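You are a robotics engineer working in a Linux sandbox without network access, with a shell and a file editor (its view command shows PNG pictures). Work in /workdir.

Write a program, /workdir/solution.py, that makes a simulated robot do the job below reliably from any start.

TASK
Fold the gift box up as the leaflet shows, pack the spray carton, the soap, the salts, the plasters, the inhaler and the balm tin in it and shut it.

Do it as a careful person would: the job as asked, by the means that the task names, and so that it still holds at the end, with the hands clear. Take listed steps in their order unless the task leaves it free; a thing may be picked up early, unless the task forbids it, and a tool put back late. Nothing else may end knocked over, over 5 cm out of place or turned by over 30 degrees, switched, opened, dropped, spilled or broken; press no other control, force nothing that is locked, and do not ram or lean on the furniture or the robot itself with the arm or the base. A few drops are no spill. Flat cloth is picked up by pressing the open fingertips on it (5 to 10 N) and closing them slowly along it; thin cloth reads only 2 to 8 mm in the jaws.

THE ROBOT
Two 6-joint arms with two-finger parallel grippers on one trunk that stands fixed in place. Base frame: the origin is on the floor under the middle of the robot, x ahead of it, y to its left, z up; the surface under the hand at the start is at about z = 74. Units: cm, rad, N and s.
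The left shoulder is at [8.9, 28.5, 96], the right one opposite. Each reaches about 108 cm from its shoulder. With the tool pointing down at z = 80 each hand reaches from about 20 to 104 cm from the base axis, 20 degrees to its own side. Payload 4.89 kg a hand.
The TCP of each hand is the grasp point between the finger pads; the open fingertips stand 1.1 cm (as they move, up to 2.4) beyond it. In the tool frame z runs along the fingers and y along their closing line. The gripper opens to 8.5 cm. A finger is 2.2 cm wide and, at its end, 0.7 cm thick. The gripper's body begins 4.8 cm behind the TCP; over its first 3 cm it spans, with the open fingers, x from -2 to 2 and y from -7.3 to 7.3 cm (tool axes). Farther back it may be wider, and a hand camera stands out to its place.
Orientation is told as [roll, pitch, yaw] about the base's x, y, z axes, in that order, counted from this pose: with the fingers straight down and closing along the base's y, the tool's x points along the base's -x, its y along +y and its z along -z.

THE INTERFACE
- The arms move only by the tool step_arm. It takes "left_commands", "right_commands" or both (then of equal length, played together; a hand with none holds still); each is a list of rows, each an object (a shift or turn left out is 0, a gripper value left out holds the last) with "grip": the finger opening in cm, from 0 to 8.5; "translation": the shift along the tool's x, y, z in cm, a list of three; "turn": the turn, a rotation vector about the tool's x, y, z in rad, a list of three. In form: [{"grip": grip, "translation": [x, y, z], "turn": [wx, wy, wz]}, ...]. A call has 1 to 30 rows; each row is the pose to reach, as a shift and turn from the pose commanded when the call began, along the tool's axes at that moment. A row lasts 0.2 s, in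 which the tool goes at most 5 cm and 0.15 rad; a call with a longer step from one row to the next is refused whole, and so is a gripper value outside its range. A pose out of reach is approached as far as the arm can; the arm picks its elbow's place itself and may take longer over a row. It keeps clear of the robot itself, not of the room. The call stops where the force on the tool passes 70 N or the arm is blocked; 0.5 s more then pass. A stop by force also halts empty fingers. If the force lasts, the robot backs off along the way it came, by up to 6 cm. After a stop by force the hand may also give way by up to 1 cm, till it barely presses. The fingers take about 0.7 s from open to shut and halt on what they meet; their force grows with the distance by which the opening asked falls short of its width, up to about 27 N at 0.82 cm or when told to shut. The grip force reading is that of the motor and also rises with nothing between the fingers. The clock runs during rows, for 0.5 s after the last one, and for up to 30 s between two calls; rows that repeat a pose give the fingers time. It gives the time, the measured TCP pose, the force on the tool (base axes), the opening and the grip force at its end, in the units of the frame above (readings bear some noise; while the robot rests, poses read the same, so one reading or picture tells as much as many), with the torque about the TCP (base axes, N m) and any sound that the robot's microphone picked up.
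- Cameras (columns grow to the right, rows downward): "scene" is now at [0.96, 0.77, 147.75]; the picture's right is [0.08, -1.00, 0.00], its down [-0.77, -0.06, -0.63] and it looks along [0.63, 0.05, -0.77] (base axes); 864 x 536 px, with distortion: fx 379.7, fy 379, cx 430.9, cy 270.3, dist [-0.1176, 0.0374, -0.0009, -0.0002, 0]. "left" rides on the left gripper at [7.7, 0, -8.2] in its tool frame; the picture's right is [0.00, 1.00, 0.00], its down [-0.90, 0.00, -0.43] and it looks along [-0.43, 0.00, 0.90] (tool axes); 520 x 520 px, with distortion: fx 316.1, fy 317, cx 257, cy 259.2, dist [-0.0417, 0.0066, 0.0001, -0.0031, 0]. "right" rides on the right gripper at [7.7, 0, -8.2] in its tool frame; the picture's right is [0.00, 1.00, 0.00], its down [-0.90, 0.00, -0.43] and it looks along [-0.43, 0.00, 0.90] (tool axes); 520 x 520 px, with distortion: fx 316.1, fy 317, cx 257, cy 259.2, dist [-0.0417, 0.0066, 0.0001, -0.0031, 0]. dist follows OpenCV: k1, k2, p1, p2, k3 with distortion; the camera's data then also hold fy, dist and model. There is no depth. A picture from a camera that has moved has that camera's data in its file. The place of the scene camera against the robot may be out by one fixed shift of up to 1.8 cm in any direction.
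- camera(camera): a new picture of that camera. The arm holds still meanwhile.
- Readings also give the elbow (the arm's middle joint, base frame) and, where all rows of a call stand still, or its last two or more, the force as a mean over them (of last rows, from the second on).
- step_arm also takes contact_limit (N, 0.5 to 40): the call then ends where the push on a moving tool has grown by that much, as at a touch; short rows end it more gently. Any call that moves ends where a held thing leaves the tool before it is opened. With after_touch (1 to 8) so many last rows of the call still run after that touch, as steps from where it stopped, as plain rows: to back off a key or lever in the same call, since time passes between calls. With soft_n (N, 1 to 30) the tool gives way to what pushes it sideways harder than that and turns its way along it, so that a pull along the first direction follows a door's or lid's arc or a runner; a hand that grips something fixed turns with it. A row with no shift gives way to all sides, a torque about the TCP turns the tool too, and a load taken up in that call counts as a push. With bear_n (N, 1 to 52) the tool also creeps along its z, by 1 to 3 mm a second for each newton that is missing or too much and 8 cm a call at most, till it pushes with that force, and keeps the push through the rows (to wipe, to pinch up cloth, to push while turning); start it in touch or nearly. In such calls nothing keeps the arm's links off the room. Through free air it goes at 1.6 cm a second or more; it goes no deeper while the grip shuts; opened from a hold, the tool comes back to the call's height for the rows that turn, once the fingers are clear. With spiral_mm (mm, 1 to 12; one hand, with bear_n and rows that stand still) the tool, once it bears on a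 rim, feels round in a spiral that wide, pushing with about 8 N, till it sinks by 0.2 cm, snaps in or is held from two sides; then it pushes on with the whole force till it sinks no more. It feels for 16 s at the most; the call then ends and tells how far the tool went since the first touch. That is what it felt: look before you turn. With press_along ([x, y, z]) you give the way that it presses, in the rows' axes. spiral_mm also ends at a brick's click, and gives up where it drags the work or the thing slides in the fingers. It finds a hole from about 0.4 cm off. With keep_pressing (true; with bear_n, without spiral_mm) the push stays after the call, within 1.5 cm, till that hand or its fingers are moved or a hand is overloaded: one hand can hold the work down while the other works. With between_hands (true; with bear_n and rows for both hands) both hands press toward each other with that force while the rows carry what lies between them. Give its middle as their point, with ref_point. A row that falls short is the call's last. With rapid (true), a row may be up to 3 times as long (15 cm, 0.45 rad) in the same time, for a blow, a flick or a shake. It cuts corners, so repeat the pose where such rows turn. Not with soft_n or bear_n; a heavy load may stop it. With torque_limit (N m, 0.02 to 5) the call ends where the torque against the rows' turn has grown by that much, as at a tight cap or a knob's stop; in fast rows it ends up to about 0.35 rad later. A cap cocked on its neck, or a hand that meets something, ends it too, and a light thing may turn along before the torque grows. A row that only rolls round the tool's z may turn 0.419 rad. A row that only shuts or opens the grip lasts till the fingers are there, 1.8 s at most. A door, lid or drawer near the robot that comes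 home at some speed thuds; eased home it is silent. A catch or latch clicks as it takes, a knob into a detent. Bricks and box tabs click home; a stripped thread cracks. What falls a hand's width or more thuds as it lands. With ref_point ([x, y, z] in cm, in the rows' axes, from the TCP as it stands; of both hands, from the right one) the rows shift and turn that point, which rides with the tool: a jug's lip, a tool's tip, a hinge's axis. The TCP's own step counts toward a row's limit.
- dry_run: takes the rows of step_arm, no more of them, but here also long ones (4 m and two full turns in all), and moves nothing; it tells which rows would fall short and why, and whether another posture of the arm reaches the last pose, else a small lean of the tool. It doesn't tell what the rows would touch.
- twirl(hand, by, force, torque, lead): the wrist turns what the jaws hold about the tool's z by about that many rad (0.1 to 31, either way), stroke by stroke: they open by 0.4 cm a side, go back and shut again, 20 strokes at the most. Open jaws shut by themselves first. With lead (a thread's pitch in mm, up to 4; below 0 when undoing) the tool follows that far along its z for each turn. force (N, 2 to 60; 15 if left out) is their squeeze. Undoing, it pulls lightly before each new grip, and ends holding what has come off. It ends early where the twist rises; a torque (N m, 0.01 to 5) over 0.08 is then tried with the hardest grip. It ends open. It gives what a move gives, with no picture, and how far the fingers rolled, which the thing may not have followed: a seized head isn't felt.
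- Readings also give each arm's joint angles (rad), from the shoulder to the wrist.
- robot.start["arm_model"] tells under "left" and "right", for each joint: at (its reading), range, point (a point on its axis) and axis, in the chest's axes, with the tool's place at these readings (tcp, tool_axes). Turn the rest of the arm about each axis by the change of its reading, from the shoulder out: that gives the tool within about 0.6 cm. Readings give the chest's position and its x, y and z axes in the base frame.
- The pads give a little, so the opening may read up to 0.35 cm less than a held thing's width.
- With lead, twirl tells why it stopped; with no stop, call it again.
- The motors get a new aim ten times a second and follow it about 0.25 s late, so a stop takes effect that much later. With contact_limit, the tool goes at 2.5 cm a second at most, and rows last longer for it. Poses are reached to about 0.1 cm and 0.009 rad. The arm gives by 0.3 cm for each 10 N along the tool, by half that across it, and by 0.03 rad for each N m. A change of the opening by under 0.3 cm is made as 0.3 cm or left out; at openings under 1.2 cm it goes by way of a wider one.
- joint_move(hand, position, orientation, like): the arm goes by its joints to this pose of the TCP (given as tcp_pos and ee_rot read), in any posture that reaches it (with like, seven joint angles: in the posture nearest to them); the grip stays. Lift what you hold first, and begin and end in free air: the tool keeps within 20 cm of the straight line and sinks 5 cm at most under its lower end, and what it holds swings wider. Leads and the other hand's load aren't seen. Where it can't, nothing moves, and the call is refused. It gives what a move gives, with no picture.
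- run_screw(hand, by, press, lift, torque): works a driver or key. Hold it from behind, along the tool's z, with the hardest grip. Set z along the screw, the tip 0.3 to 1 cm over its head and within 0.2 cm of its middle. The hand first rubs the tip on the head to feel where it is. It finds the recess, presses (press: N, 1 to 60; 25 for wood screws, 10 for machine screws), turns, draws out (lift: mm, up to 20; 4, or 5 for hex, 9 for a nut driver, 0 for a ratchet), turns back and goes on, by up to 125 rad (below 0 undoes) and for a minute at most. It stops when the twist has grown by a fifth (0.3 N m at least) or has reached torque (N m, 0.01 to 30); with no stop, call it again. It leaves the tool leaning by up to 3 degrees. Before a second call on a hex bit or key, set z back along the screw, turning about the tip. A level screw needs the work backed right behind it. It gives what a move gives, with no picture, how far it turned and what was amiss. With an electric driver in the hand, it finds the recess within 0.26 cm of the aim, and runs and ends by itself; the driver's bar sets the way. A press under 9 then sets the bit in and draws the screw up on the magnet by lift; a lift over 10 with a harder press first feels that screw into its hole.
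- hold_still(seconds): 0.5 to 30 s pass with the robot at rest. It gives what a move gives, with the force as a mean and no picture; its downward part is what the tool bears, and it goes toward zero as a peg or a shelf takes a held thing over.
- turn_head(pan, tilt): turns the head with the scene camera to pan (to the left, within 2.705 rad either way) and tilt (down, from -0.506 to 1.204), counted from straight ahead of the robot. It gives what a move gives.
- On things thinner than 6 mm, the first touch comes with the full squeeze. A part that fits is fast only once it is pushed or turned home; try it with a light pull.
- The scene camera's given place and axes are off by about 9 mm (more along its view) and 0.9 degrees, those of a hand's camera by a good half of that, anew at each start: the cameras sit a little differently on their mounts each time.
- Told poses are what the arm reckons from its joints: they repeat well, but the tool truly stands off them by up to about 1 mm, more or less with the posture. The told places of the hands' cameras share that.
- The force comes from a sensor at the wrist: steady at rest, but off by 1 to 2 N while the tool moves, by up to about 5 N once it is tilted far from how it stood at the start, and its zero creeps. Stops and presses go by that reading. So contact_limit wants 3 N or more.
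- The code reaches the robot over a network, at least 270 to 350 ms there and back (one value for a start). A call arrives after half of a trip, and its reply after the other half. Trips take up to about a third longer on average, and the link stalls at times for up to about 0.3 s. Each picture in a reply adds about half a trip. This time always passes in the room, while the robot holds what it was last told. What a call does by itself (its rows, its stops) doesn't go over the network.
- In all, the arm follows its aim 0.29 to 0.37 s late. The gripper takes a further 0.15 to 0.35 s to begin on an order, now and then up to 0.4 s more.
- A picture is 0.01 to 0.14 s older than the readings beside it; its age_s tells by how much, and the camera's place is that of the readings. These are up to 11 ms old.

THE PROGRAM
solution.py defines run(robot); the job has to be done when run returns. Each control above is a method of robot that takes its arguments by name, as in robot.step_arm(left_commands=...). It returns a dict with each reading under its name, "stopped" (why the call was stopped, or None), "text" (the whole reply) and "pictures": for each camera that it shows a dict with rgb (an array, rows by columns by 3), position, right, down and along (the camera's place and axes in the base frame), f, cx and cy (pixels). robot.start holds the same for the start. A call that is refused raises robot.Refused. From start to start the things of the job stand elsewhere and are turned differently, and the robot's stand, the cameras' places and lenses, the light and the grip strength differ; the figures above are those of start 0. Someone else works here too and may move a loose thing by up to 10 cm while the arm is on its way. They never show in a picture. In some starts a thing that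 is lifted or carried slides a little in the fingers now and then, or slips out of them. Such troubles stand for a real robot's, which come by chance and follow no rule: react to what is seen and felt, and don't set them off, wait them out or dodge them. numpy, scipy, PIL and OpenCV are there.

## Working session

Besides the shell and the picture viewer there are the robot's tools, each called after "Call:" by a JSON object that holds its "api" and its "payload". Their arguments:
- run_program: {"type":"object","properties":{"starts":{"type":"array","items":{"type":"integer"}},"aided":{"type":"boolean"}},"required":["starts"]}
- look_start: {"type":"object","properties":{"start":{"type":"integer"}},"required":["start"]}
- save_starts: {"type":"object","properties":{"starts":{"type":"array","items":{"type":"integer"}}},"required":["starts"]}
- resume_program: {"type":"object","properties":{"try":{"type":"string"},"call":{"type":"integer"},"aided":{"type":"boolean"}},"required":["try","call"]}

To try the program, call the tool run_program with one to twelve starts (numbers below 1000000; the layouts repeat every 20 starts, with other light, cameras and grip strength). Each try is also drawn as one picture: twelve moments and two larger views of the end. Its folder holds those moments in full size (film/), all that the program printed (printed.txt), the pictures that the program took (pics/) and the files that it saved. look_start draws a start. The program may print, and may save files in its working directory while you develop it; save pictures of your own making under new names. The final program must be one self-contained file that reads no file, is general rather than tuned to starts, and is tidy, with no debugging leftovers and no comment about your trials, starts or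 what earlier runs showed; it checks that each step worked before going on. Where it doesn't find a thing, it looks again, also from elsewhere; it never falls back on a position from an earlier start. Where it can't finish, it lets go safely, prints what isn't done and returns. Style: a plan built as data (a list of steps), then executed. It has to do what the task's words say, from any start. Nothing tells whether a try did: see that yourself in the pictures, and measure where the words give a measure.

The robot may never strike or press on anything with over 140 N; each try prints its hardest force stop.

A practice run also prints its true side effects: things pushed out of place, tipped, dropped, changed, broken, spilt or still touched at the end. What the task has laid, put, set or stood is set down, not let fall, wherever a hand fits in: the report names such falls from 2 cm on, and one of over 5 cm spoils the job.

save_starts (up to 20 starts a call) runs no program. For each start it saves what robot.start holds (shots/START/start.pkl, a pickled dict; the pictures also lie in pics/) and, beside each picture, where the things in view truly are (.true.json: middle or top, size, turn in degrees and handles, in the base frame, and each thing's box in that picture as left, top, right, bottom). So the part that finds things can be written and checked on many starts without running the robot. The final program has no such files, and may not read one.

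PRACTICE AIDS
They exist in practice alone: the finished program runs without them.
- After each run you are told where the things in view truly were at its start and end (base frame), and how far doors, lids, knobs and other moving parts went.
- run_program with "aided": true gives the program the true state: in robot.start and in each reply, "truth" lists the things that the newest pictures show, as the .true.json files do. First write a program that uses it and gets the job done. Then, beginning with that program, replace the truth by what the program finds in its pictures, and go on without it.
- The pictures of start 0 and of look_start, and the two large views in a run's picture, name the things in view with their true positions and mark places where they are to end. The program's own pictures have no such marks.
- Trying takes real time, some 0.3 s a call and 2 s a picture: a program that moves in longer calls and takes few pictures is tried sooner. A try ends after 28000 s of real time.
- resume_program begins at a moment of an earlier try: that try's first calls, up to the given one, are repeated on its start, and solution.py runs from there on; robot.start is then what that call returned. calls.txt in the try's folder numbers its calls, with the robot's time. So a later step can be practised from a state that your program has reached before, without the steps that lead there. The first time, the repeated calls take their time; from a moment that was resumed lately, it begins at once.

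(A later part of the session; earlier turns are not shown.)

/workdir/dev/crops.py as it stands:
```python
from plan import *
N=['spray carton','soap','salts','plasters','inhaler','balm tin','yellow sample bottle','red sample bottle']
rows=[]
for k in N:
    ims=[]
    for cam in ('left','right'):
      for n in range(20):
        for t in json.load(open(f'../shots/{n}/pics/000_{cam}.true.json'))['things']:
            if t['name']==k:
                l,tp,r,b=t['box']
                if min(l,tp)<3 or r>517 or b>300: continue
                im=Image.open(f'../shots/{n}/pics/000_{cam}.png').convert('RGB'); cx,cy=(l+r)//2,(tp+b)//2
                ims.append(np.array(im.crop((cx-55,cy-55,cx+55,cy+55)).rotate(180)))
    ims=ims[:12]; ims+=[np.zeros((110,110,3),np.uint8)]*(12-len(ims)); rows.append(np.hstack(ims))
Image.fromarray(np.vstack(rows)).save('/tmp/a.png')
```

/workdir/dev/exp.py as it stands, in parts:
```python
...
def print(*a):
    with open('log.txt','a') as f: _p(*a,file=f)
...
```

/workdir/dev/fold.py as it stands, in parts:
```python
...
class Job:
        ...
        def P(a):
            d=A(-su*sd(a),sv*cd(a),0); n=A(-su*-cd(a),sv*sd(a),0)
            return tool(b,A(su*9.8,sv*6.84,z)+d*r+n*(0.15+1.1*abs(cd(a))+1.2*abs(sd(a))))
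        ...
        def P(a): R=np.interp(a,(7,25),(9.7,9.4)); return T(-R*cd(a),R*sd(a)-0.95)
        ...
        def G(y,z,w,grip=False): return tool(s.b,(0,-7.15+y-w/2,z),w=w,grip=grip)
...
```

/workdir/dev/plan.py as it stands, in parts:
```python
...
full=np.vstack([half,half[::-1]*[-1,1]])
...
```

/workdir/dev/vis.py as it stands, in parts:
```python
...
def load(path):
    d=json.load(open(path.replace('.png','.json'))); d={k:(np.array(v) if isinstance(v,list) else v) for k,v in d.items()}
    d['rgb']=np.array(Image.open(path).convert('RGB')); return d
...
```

View /tmp/a.png

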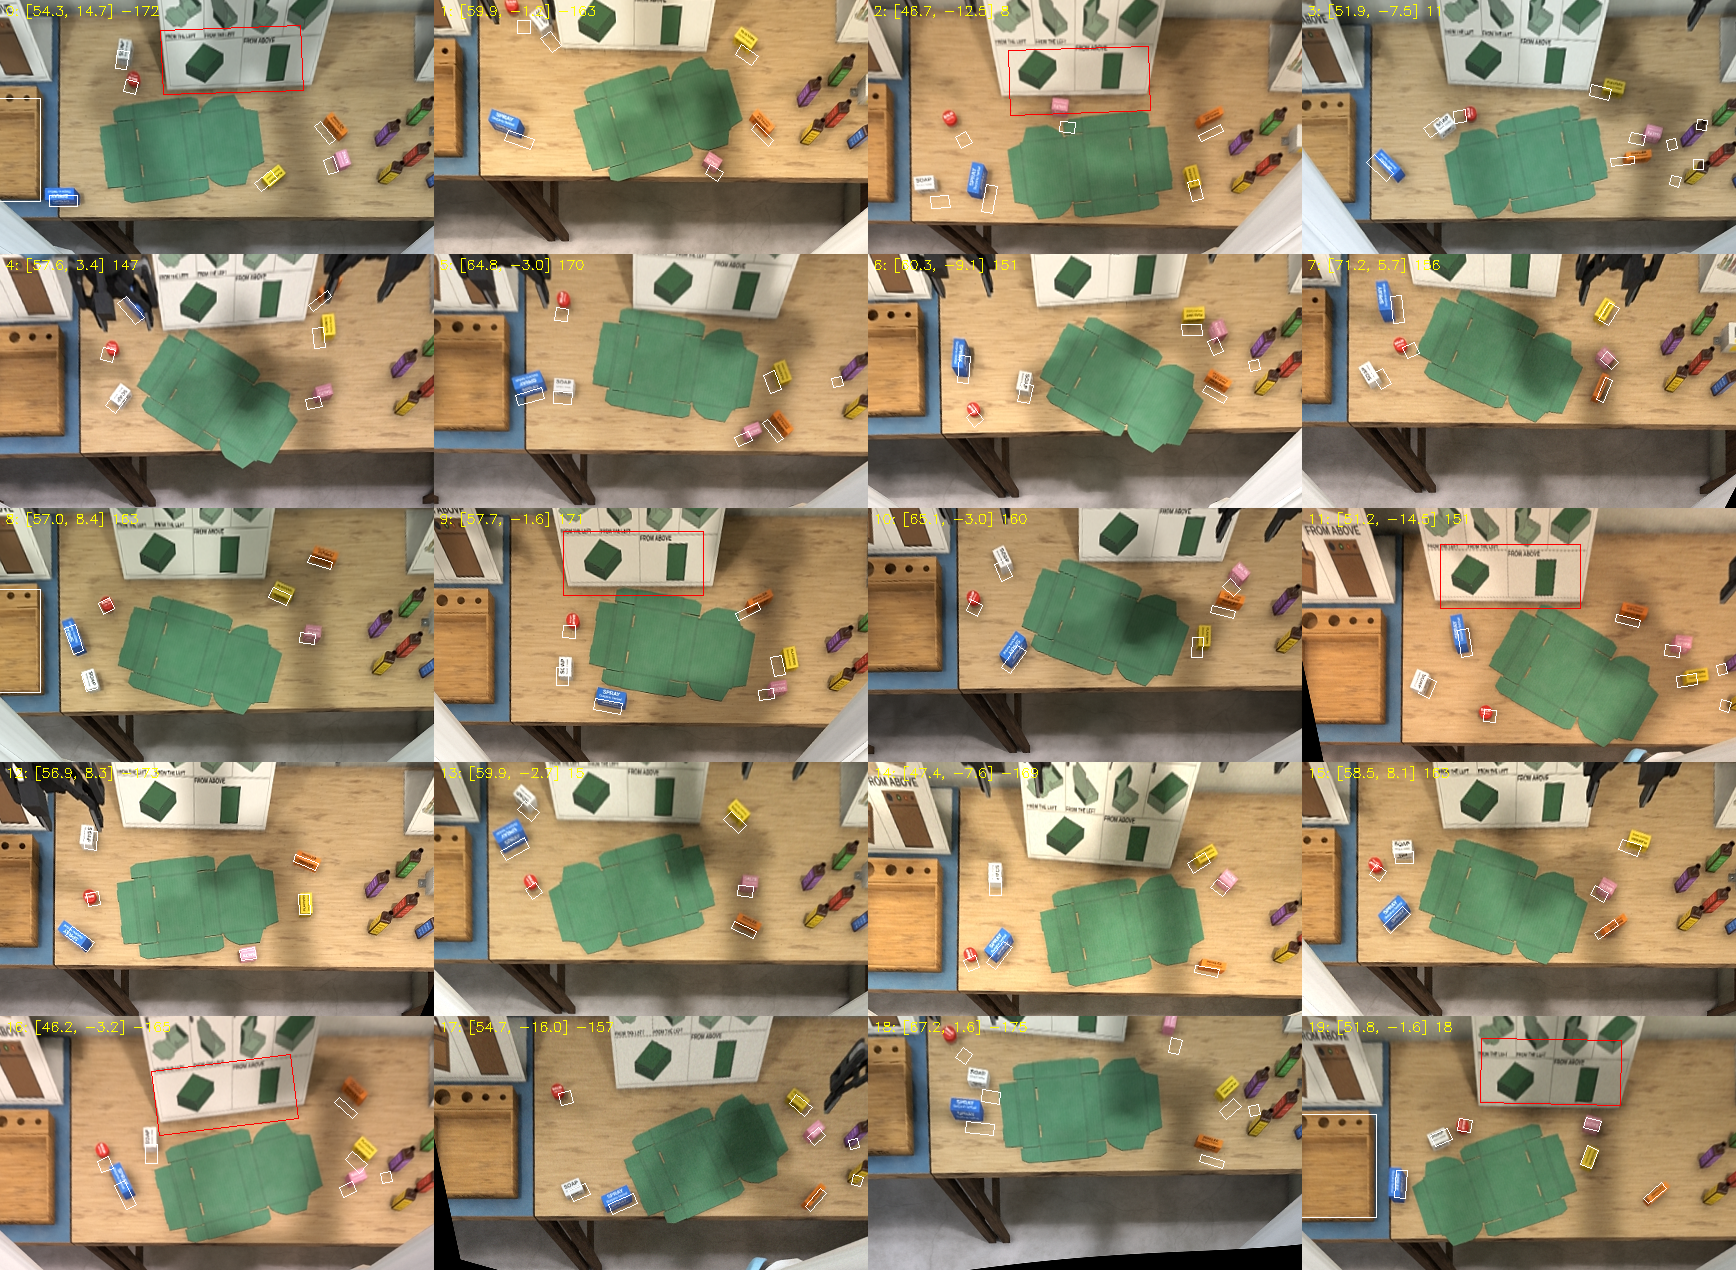

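View /tmp/b.png

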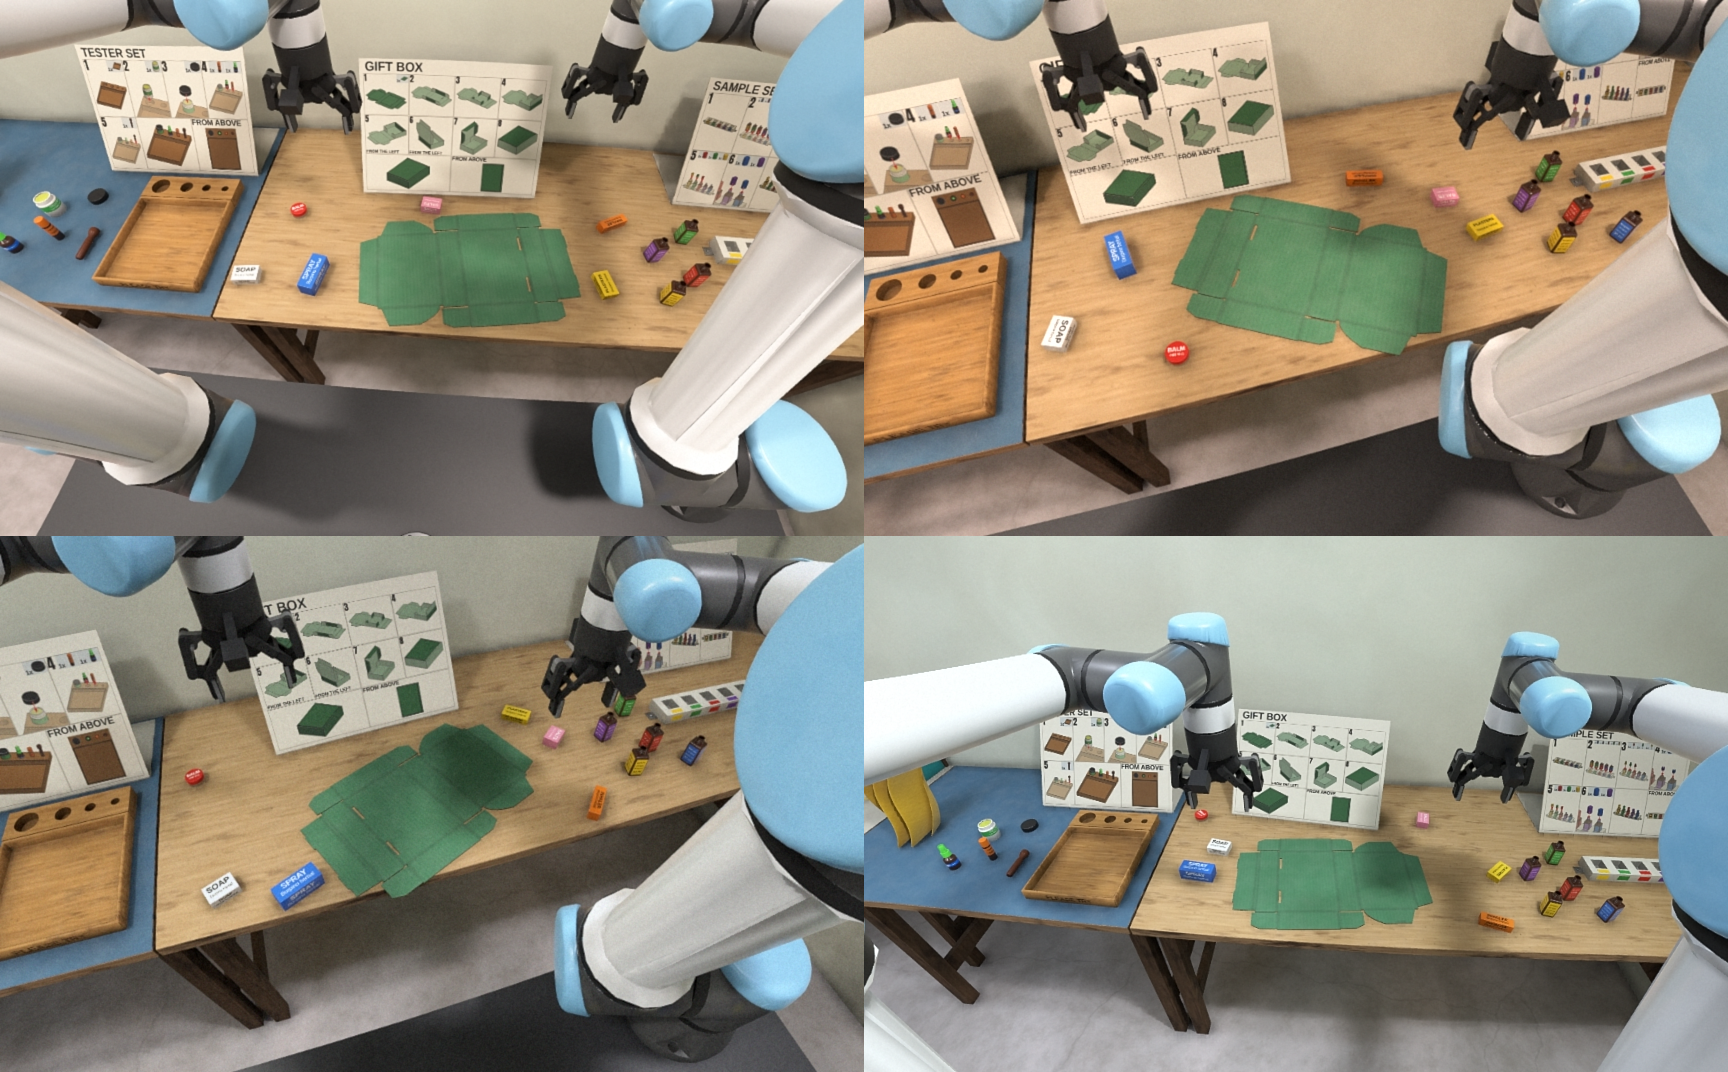

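```bash
cd /workdir/dev; sed -i "s/if t\['name'\]==k:/if t['name']==k and 'box' in t:/" crops.py; python3 crops.py
```

```text
(no output)
```

View /tmp/a.png

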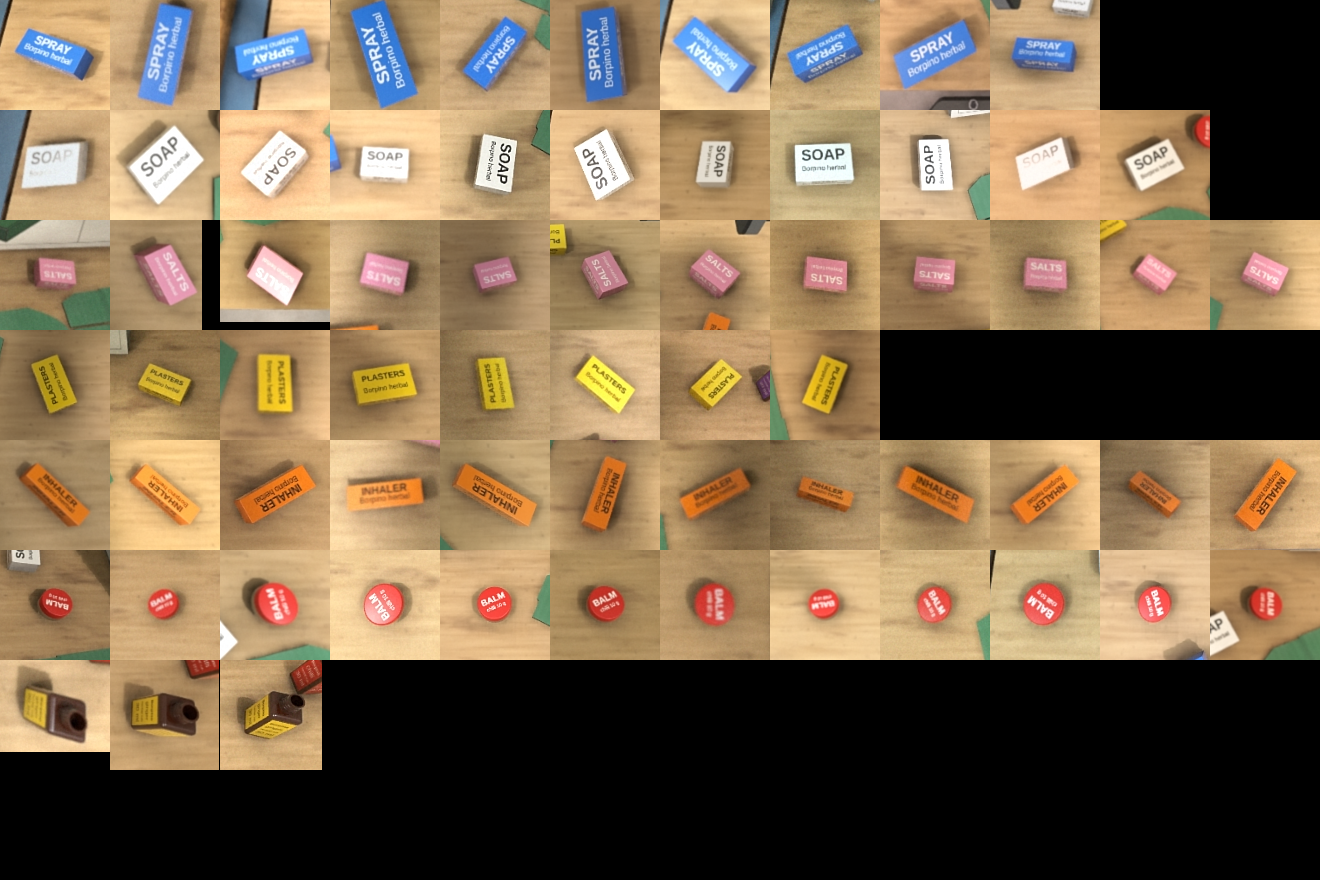

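```bash
cd /workdir/dev; cat > col.py <<'EOF'
from plan import *
N=['spray carton','soap','salts','plasters','inhaler','balm tin']
def chroma(rgb):
    f=np.log(cv2.GaussianBlur(rgb.astype(np.float32),(0,0),0.8)+6)
    return np.dstack([f[...,0]-f[...,1],f[...,2]-f[...,1],f.mean(-1)])
im=np.full((900,1100,3),30,np.uint8); P=lambda a,b:(int(500+a*300),int(300-b*300))
st={k:[] for k in N+['table','card']}; refs=[]
rng=np.random.default_rng(0)
for cam in ('scene','left','right'):
  for n in range(20):
    c=load(f'../shots/{n}/pics/000_{cam}.png'); C=chroma(c['rgb'])
    wood=(C[...,0]>0.08)&(C[...,0]<0.4)&(C[...,1]<-0.15)&(C[...,1]>-0.7)&(C[...,2]>4.0)
    if cam=='scene':
        m=np.zeros_like(wood); m[150:330,300:650]=1; wood&=m
    if wood.sum()<3000: continue
    ref=np.median(C[wood],0); refs.append(ref); D=C-ref
    for k,m in (('table',wood),('card',(D[...,0]<-0.35)&(D[...,1]<0.45)&(C[...,2]>3.7))):
      if m.sum()>500:
        st[k].append(np.median(D[m],0))
        for i in rng.choice(m.sum(),150): 
            q=D[m][i] if False else None
        idx=rng.choice(m.sum(),150)
        for q,col in zip(D[m][idx],c['rgb'][m][idx]): cv2.circle(im,P(*q[:2]),1,[int(v) for v in col],-1)
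    for t in json.load(open(f'../shots/{n}/pics/000_{cam}.true.json'))['things']:
        if t['name'] in N and 'box' in t:
            l,tp,r,b=t['box']
            if min(l,tp)<3 or (cam!='scene' and (r>517 or b>300)): continue
            cx,cy=(l+r)/2,(tp+b)/2; s=min(r-l,b-tp)*0.2
            sl=np.s_[int(cy-s):int(cy+s)+1,int(cx-s):int(cx+s)+1]
            d=D[sl].reshape(-1,3); st[t['name']].append(np.median(d,0))
            idx=rng.choice(len(d),40)
            for q,col in zip(d[idx],c['rgb'][sl].reshape(-1,3)[idx]): cv2.circle(im,P(*q[:2]),1,[int(v) for v in col],-1)
for a in np.arange(-1.5,2,0.5): cv2.putText(im,'%.1f'%a,P(a,-1.9),0,0.4,(255,255,255)); cv2.putText(im,'%.1f'%a,P(-1.6,a-0.5),0,0.4,(255,255,255))
Image.fromarray(im).save('/tmp/a.png')
np.set_printoptions(precision=2,suppress=True)
print('ref',np.percentile(refs,[0,50,100],axis=0).T)
for k,v in st.items(): print(k,len(v),*np.percentile(v,[0,10,50,90,100],axis=0).T)
EOF
python3 col.py
```

```text
ref [[ 0.12  0.2   0.27]
 [-0.4  -0.34 -0.26]
 [ 4.81  5.02  5.29]]
spray carton 30 [-0.64 -0.59 -0.5  -0.42 -0.25] [0.49 0.58 0.64 0.72 0.78] [-0.36 -0.07  0.04  0.17  0.19]
soap 31 [-0.23 -0.22 -0.19 -0.17 -0.16] [0.26 0.28 0.31 0.34 0.35] [0.2  0.3  0.41 0.5  0.61]
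salts 34 [-0.09  0.1   0.17  0.2   0.22] [0.38 0.39 0.41 0.43 0.44] [0.   0.06 0.17 0.38 0.44]
plasters 28 [-0.13 -0.07 -0.03 -0.02 -0.02] [-1.36 -1.21 -0.92 -0.82 -0.79] [-0.43 -0.38 -0.21 -0.03  0.06]
inhaler 34 [-0.17  0.28  0.37  0.4   0.43] [-0.77 -0.7  -0.55 -0.34  0.26] [-1.15 -0.67 -0.44 -0.23 -0.11]
balm tin 32 [0.2  0.24 0.49 0.74 0.8 ] [0.17 0.21 0.24 0.27 0.29] [-0.45 -0.27 -0.07  0.09  0.11]
table 60 [0. 0. 0. 0. 0.] [0. 0. 0. 0. 0.] [-0. -0.  0.  0.  0.]
card 60 [-0.6  -0.59 -0.57 -0.52 -0.47] [0.01 0.02 0.05 0.07 0.42] [-0.5  -0.42 -0.29 -0.12  0.31]
```

View /tmp/a.png

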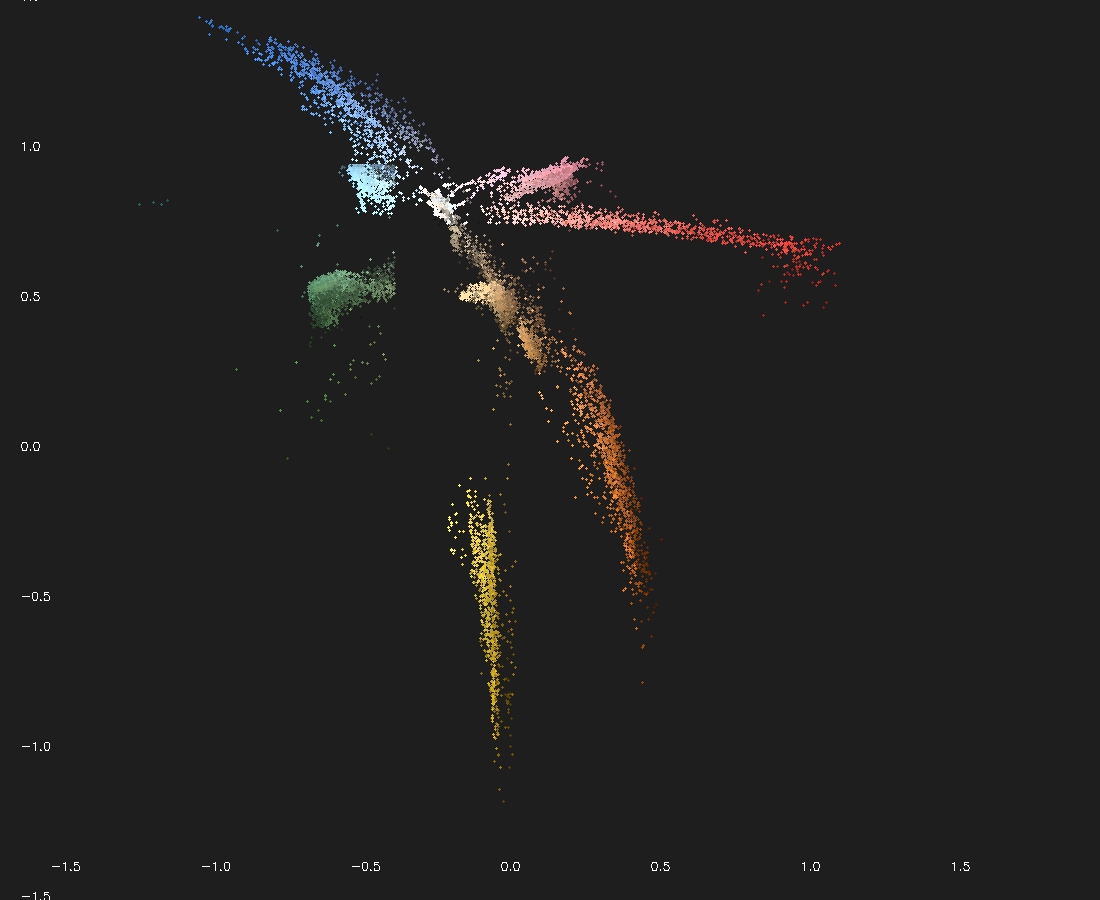

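```bash
cd /workdir; for r in 025 026 027 028; do echo "## $r"; cat runs/${r}_start0/log.txt | sed "s/np.float64//g; s/(\[5.*\], [0-9.]*, 0)//; s/[lr]be 9[0-9] //g" | cut -c1-150 | grep -v '^$' | head -24; done; sed -n '/^def run/,$p' runs/026_start0/solution.py; head -3 runs/02[678]_start0/printed.txt | cut -c1-200; wc -l runs/02[5678]_start0/calls.txt
```

```text
## 025
start 211 [-12.48  -3.95   8.51] w 0.0 [ 0.7  0.1 -0.7] rs 88 rfe 93 ls 87 lfe 91 
  lifted [(0.67, (18.4), (3.2)), ((0.54), (13.8), (4.5)), ((0.59), (15.1), (7.4)), ((0.58), (12.6), (5.9))]
lift 226 [  0.04 -19.1    3.39] w 0.0 [ 0.1  0.2 -0.2] iw 12 wt 4 rs 88 ls 87 rfe 93 
up30 231 [  0.07 -16.55   3.77] w 0.0 [-0.4 -4.1  0.1] iw 26 wt 14 fw 10 rs 88 ls 87 
up50 234 [  0.07 -14.37   6.33] w 0.0 [ 0.3 -2.7 -0.7] iw 28 wt 16 fw 29 rs 88 ls 87 
up75 237 [  0.05 -10.75   8.25] w 0.0 [ 0.7 -3.   1.8] iw 27 wt 15 fw 56 rs 88 ls 87 lfe 91 
up103 241 [ 0.05 -6.21  8.3 ] w 0.0 [ 1.3 -2.8  1.3] iw 23 wt 13 fw 91 lfe 91 rfe 93 
rest 254 [  0.04 -17.25  12.08] w 0.0 [ 0.7  0.1 -0.4] iw 13 rs 88 ls 86 wt 5 rfe 93 fw 51 
A 261 [  0.06 -10.86   8.83] w 4.44 [ 0.9 -1.1  0.6] iw 15 wt 7 fw 80 rs 88 ls 86 
B30 264 [ 0.07 -8.34  8.89] w 4.44 [ 0.8 -1.9  0.8] iw 20 wt 10 fw 91 lfe 91 rs 88 
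B60 267 [ 0.11 -6.38  7.59] w 4.61 [ 0.4 -1.1  5.8] iw 33 wt 23 fw 91 lfe 91 rfe 93 
B100 270 [ 0.13 -5.63  4.72] w 4.56 [ 2.1 -0.3  4.8] wt 65 iw 38 fw 91 lfe 94 rfe 93 
C 273 [ 0.13 -5.85  4.49] w 3.05 [ 0.5 -0.4  4.5] wt 76 iw 36 fw 89 lfe 92 rfe 93 
stopped: stopped in row 4 (left hand): the held thing left the tool; the commanded pose is now the 
D 277 [ 0.16 -5.78  3.43] w 2.93 [-0.8  0.2  2.1] wt 94 iw 33 fw 90 lfe 92 rfe 92 
D 280 [ 0.04 -5.9   1.97] w 2.93 [1.7 2.7 5.4] wt 98 iw 49 fw 90 rfe 92 lfe 91 
E 284 [ 0.02 -6.24  1.71] w 2.23 [2.5 6.3 0.5] wt 97 iw 62 fw 89 rfe 90 lfe 90 
stopped: stopped in row 2 (left hand): the held thing left the tool; the commanded pose is now the 
F 287 [ 0.04 -6.34  1.78] w 1.99 [ 3.2 -0.3  0. ] wt 89 iw 74 fw 89 rfe 90 lfe 90 
out 290 [-0.01 -6.75  9.97] w 2.95 [ 0.7 -0.1  0.1] iw 38 wt 56 fw 52 rs 88 ls 87 
## 026
start 254 [  0.05 -17.26  12.06] w 0.0 [ 0.7  0.1 -0.4] iw 13 rs 88 ls 86 wt 5 rfe 93 fw 51 
A 262 [ -0.   -10.85   8.77] w 4.44 [ 0.7 -0.4  0.5] iw 15 wt 7 fw 80 rs 88 ls 86 
B30 265 [ 0.02 -8.38  8.88] w 4.44 [ 0.6 -2.3 -0.1] iw 19 wt 10 fw 91 rfe 93 lfe 91 
B60 268 [ 0.04 -6.3   7.56] w 4.61 [-0.3 -0.4  5.5] iw 33 wt 23 fw 91 rfe 93 lfe 91 
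B100 271 [ 0.02 -5.61  4.65] w 4.56 [1.8 0.7 5. ] wt 66 iw 38 fw 91 rfe 93 lfe 94 
C 275 [ 0.04 -5.9   4.34] w 3.19 [0.8 1.  4.7] wt 79 iw 36 fw 87 rfe 90 lfe 90 
stopped: stopped in row 6 (left hand): the held thing left the tool; the comman
D 280 [ 0.08 -5.81  1.9 ] w 3.07 [1.6 3.1 5.1] wt 98 iw 48 fw 91 rfe 92 lfe 92 
E 285 [-0.01 -6.21  1.64] w 2.23 [1.5 3.6 2.4] wt 97 iw 62 fw 89 rfe 90 lfe 90 
stopped: stopped in row 3 (left hand): the held thing left the tool; the comman
stopped: stopped in row 1 (left hand): the held thing left the tool; the comman
stopped: stopped in row 1 (left hand): the held thing left the tool; the comman
E2 294 [ 0.01 -6.21  1.69] w 2.16 [ 1.9 12.5  0.6] wt 96 iw 64 fw 89 rfe 90 lfe 90 
F 296 [-0.01 -6.32  1.72] w 1.97 [ 1.8 -0.6  0.5] wt 85 iw 79 fw 89 rfe 90 lfe 90 
open 299 [ 0.06 -6.26  1.82] w 3.0 [2.  2.2 0.9] wt 84 iw 70 fw 88 rfe 90 lfe 90 
out 302 [-0.08 -6.66  9.96] w 2.95 [ 0.5 -0.1 -0.4] iw 42 wt 57 fw 52 rs 88 ls 87 
## 027
sq 287 [-0.02 -6.27  1.65] w 2.11 [-2.8  1.2  4.6] wt 92 iw 69 fw 89 
22.7
wait 294 [-0.1  -6.48  1.69] w 1.8 [ 1.1 -2.2  4.8] wt 80 iw 87 fw 89 
up 296 [-0.1  -6.5   1.69] w 1.73 [-0.2 -3.8  3.1] wt 77 iw 90 fw 89 
up 299 [-0.1  -6.54  1.69] w 1.63 [ 0.7 -4.  -2.5] wt 76 iw 93 fw 90 
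up 302 [-0.12 -6.79  1.71] w 0.91 [  1.3 -10.9  -6.1] wt 70 iw 110 fw 90 
open 305 [-0.14 -6.76  1.83] w 3.05 [0.9 0.2 0.5] wt 76 iw 103 fw 90 
low 309 [ 0.03 -6.31  0.55] w 3.05 [-0.3 -0.   0.3] iw 102 fw 90 wt 77 
sq 312 [-0.01 -6.8   0.46] w 0.91 [ -0.4 -14.9   4. ] iw 102 fw 90 wt 78 
26.9
out 314 [ 0.   -6.78  0.46] w 0.91 [-0.6 -5.9  0.3] iw 102 fw 90 wt 78 
out 317 [ 0.   -6.78  0.46] w 0.91 [-2.9 -1.3  4. ] iw 102 fw 90 wt 78 
out 319 [ 0.01 -6.79  0.45] w 0.91 [ 1.3  7.8 -0.1] iw 102 fw 90 wt 79 
up 322 [ 0.02 -6.82  0.46] w 0.91 [-0.8  7.5 -1.1] iw 102 fw 90 wt 79 
up 324 [ 0.02 -6.84  0.46] w 0.91 [ 1.8  5.4 -5.2] iw 102 fw 90 wt 79 
up 326 [-0.03 -6.76  0.54] w 0.91 [ 0.7  7.  -9.9] iw 102 fw 90 wt 78 
open 329 [-0.02 -6.75  0.71] w 3.05 [0.5 0.5 0.3] iw 100 fw 90 wt 79 
## 028
 angles: [0.454, 0.771, 0.0, 1.724, 2.691, 1.059, 0.365]
right_elbow: [32.3, -28.41, 126.53]
left joints allow a turn about the tool's z of: [3.316, -2.618]
chest position: [-0.03, 0.0, 96.01]
chest axes: [[1.0, 0.0, 0.0006], [0.0, 1.0, -0.0001], [-0.0006, 0.0001, 1.0]]
head pan, tilt: [0.08, 0.883] ['stopped', 'text', 't', 'left_tcp_pos', 'left_ee_rot', 'left_force', 'left_torque', 'left_grip_width', 'left_finger_for
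up 300 [-0.1  -6.65  1.7 ] w 1.32 [ 1.6 -8.  -5.8] wt 70 iw 110 fw 90 rs 88 
gles: [0.454, 0.771, 0.0, 1.724, 2.691, 1.059, 0.365]
right_elbow: [32.29, -28.41, 126.41]
left joints allow a turn about the tool's z of: [3.316, -2.793]
chest position: [-0.04, -0.03, 96.01]
chest axes: [[1.0, 0.0, 0.0007], [0.0, 1.0, 0.0002], [-0.0007, -0.0002, 1.0]]
head pan, tilt: [0.08, 0.883]
open 304 [-0.15 -6.76  1.81] w 3.05 [-0.   0.8 -0.2] wt 76 iw 103 fw 90 rs 89 
press 311 [ 0.02 -6.66  5.28] w 0.0 [1.  0.5 2.3] wt 79 iw 100 fw 90 rs 89 
xes: [[1.0, 0.0, 0.0007], [0.0, 1.0, 0.0002], [-0.0007, -0.0002, 1.0]]
head pan, tilt: [0.08, 0.883]
press 314 [ 0.01 -6.68  5.21] w 0.0 [-2.6 -0.8  8.8] wt 81 iw 98 fw 90 rs 89  heard: click, click
009], [0.0, 1.0, 0.0002], [-0.0009, -0.0002, 1.0]]
head pan, tilt: [0.08, 0.883]
heard: click, click
press 316 [ 0.01 -6.65  5.2 ] w 0.0 [-4.2 -0.8 14.8] wt 81 iw 98 fw 90 rs 89 
xes: [[1.0, 0.0, 0.0011], [0.0, 1.0, 0.0003], [-0.0011, -0.0003, 1.0]]
head pan, tilt: [0.08, 0.883]
def run(robot):
    g=Rig(robot); F,B='left','right'
    j=Job(g,F,B); j.st(F,'start')
    j.roll(F)
==> runs/026_start0/printed.txt <==

==> runs/027_start0/printed.txt <==

==> runs/028_start0/printed.txt <==
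  139 runs/025_start0/calls.txt
  149 runs/026_start0/calls.txt
  178 runs/027_start0/calls.txt
  166 runs/028_start0/calls.txt
  632 total
```

```bash
cd /workdir/dev; cat > layout.py <<'EOF'
import numpy as np,sys
rng=np.random.default_rng(int(sys.argv[1])); HIGH=int(sys.argv[2])
N=['spray','soap','salts','plasters','inhaler','balm']
S=np.array([(8.2,3.3),(5.5,3.6),(4.5,3.2),(6,3.4),(7.2,2.2),(3.7,3.7)])/2
LO=np.array([-8.25,-5.1]);HI=np.array([8.25,5.4])
def gap(c1,h1,c2,h2): return (abs(c1-c2)-h1-h2).max(-1)
def ev(C,O,G,K):
    H=np.where(O[...,None],S[:,::-1],S); C=np.clip(C,LO+H,HI-H)
    ax=np.eye(2)[G]  # closing axis
    w=(H*ax).sum(-1,keepdims=True)
    FH=ax*(w+1.65)+(1-ax)*1.1
    kn=np.full((6,1),3.35); kx=np.full((6,1),1.9)
    if HIGH: kn[0]=1.65; kx[0]=1.1
    KH=ax*(w+kn)+(1-ax)*kx
    gi=gap(C[:,:,None],H[:,:,None],C[:,None],H[:,None])+np.eye(6)*9
    gf=gap(C[:,:,None],FH[:,:,None],C[:,None],H[:,None]); gf=np.where(K[:,:,None]>K[:,None],gf,9)
    if HIGH: gf[:,0]=9
    gw=np.minimum(9.45-abs(C[...,0])-KH[...,0],C[...,1]-KH[...,1]+6.35)
    ge=gap(np.stack([abs(C[...,0]),C[...,1]],-1),KH,np.array([7.1,6.8]),np.array([2.8,0.3]))
    allg=np.concatenate([gi.reshape(len(C),-1),gf.reshape(len(C),-1),gw,ge],1)
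    sc=-np.log(np.exp(-allg*8).sum(1))/8-5*(w[:,0,0]>4)
    return sc,allg.min(1),C
P=3000
C=rng.uniform(LO,HI,(P,6,2));O=rng.integers(0,2,(P,6));G=rng.integers(0,2,(P,6));K=rng.random((P,6))
sc,m,C=ev(C,O,G,K); T=3500
for it in range(T):
    t=0.15*(1-it/T)**2+0.002
    C2=C+rng.normal(0,1,C.shape)*rng.choice([0.05,0.2,0.8,5],(P,1,1))*(rng.random((P,6,1))<0.3)
    O2=O^(rng.random(O.shape)<0.04);G2=G^(rng.random(O.shape)<0.05);K2=np.where(rng.random(O.shape)<0.07,rng.random(O.shape),K)
    s2,m2,C2=ev(C2,O2,G2,K2); a=s2-sc>t*np.log(rng.random(P))
    C[a],O[a],G[a],K[a],sc[a],m[a]=C2[a],O2[a],G2[a],K2[a],s2[a],m2[a]
    if it%500==499:
        o=np.argsort(sc); b,g=o[:P//4],o[-P//4:]; C[b],O[b],G[b],K[b],sc[b],m[b]=C[g],O[g],G[g],K[g],sc[g],m[g]
seen=set()
for p in np.argsort(-sc):
    key=(tuple(O[p][:5]),tuple(G[p]))
    if key in seen: continue
    seen.add(key); print('%.2f %.2f'%(sc[p],m[p]),'; '.join('%s(%.1f,%.1f)%s g%s'%(N[i],*C[p,i],'UV'[O[p,i]],'UV'[G[p,i]]) for i in np.argsort(K[p])))
    if len(seen)>=5: break
EOF
python3 layout.py 1 1 > /tmp/l1 & python3 layout.py 2 0 > /tmp/l0; wait; cat /tmp/l1; echo; cat /tmp/l0
```

```text
0.08 0.25 inhaler(-4.1,0.3)U gV; soap(-2.9,3.6)U gU; balm(6.3,0.7)V gV; plasters(2.0,2.4)V gV; salts(3.2,-3.5)U gU; spray(-4.2,-2.8)U gV
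0.08 0.22 inhaler(-0.1,4.3)U gV; balm(2.4,-3.2)V gU; plasters(1.1,1.0)U gU; soap(-5.5,1.0)U gV; salts(6.5,0.1)V gV; spray(-4.2,-2.8)U gV
0.07 0.21 plasters(1.1,1.0)U gV; balm(2.5,-3.2)V gU; salts(6.5,-0.1)V gV; inhaler(1.7,4.3)U gU; soap(-5.4,1.1)U gV; spray(-4.1,-2.8)U gV
0.06 0.28 plasters(-2.4,-2.1)V gU; balm(-6.4,-0.7)V gV; inhaler(4.6,-0.3)U gV; soap(-3.1,3.6)U gU; spray(4.2,2.9)U gV; salts(3.5,-3.5)U gU
0.06 0.22 inhaler(-4.0,0.3)U gV; balm(-3.8,3.6)V gU; plasters(1.6,3.7)U gV; soap(2.5,-2.3)V gU; salts(6.7,-0.1)V gV; spray(-4.2,-2.8)U gV

-0.05 0.16 inhaler(-4.6,0.2)U gV; spray(4.2,0.2)U gV; soap(-3.2,3.6)U gU; salts(3.7,3.8)U gU; plasters(2.8,-3.4)U gU; balm(-4.0,-3.2)V gU
-0.11 0.07 spray(0.2,1.2)U gV; salts(-2.7,-2.8)V gU; inhaler(0.2,4.3)U gU; balm(2.6,-2.9)U gU; plasters(6.5,0.1)V gV; soap(-6.5,0.1)V gV
-0.12 0.10 soap(5.4,-0.6)U gV; inhaler(0.3,-4.0)U gU; balm(4.1,3.5)V gU; spray(-3.1,1.3)V gU; plasters(0.4,2.4)V gV; salts(-6.7,0.3)V gV
-0.13 0.05 spray(0.1,-1.0)U gV; inhaler(-0.2,-4.0)U gU; balm(-6.4,-0.7)V gV; salts(3.0,3.2)V gU; plasters(6.5,0.1)V gV; soap(-3.2,3.5)U gU
-0.13 0.06 inhaler(0.8,-4.0)U gU; soap(1.9,3.6)U gU; balm(2.6,-0.5)V gU; spray(-4.2,-1.0)U gV; plasters(6.5,0.1)V gV; salts(-4.3,3.2)V gU
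```

```bash
cd /workdir/dev; sed -i 's/kn=np.full((6,1),3.35); kx=np.full((6,1),1.9)/kn=np.full((6,1),2.65); kx=np.full((6,1),1.6)/; s/if HIGH: kn\[0\]=1.65; kx\[0\]=1.1/kn[0]=1.9/; s/LO=np.array(\[-8.25,-5.1\]);HI=np.array(\[8.25,5.4\])/LO=np.array([-8.2,-5.15]);HI=np.array([8.2,5.45])/' layout.py; python3 layout.py 1 1 > /tmp/l1 & python3 layout.py 2 0 > /tmp/l0; wait; cat /tmp/l1; echo; cat /tmp/l0
```

```text
0.26 0.54 soap(-1.1,-0.3)U gV; balm(-6.3,-0.4)U gV; inhaler(-2.3,-4.1)U gU; plasters(5.2,-1.4)U gV; salts(4.6,3.2)V gU; spray(-1.9,3.8)U gV
0.24 0.45 salts(6.6,-0.9)V gV; plasters(1.1,-0.4)U gV; soap(-5.4,-0.5)U gV; inhaler(-2.0,-4.1)U gU; balm(-4.5,3.6)U gU; spray(2.1,3.8)U gV
0.24 0.46 plasters(1.2,-0.4)U gU; soap(-5.2,-0.6)U gV; inhaler(-2.1,-4.1)U gU; salts(6.6,-0.8)V gV; balm(-4.5,3.6)V gU; spray(2.1,3.8)U gV
0.23 0.43 inhaler(-0.4,-4.1)U gU; balm(6.3,-0.9)U gV; salts(4.1,3.9)U gU; soap(-1.4,3.6)U gV; spray(-0.2,-0.5)U gV; plasters(-6.5,0.1)V gV
0.23 0.49 salts(-4.6,-2.9)V gU; soap(-4.5,2.7)V gU; balm(-0.3,-0.4)V gV; plasters(5.2,-0.3)U gV; inhaler(2.7,-4.1)U gU; spray(2.1,3.8)U gV

0.09 0.23 inhaler(-4.6,0.1)U gV; soap(-3.3,-3.4)U gU; spray(4.1,-2.6)U gV; plasters(4.7,2.5)V gU; salts(-4.0,3.7)U gU; balm(0.7,3.6)V gV
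0.07 0.17 spray(0.2,-0.6)U gV; inhaler(0.3,-4.1)U gU; soap(-6.4,-0.8)V gV; balm(2.3,3.6)V gU; plasters(6.5,0.2)V gV; salts(-4.1,3.9)U gU
0.04 0.17 balm(-4.6,3.4)U gU; plasters(3.6,2.0)V gU; soap(-0.4,2.6)V gV; salts(3.1,-3.5)U gU; inhaler(7.1,0.1)V gV; spray(-3.9,-2.4)U gV
0.03 0.20 spray(-4.0,1.1)U gV; balm(-4.2,-3.2)U gU; inhaler(-3.0,4.3)U gU; salts(2.5,3.1)V gV; soap(2.3,-2.4)V gU; plasters(6.5,-0.2)V gV
0.03 0.20 balm(2.1,-0.3)U gU; inhaler(0.3,-4.1)U gU; soap(6.2,-0.8)V gV; spray(-5.6,1.0)V gU; salts(3.5,3.9)U gU; plasters(-1.8,2.4)V gV
```

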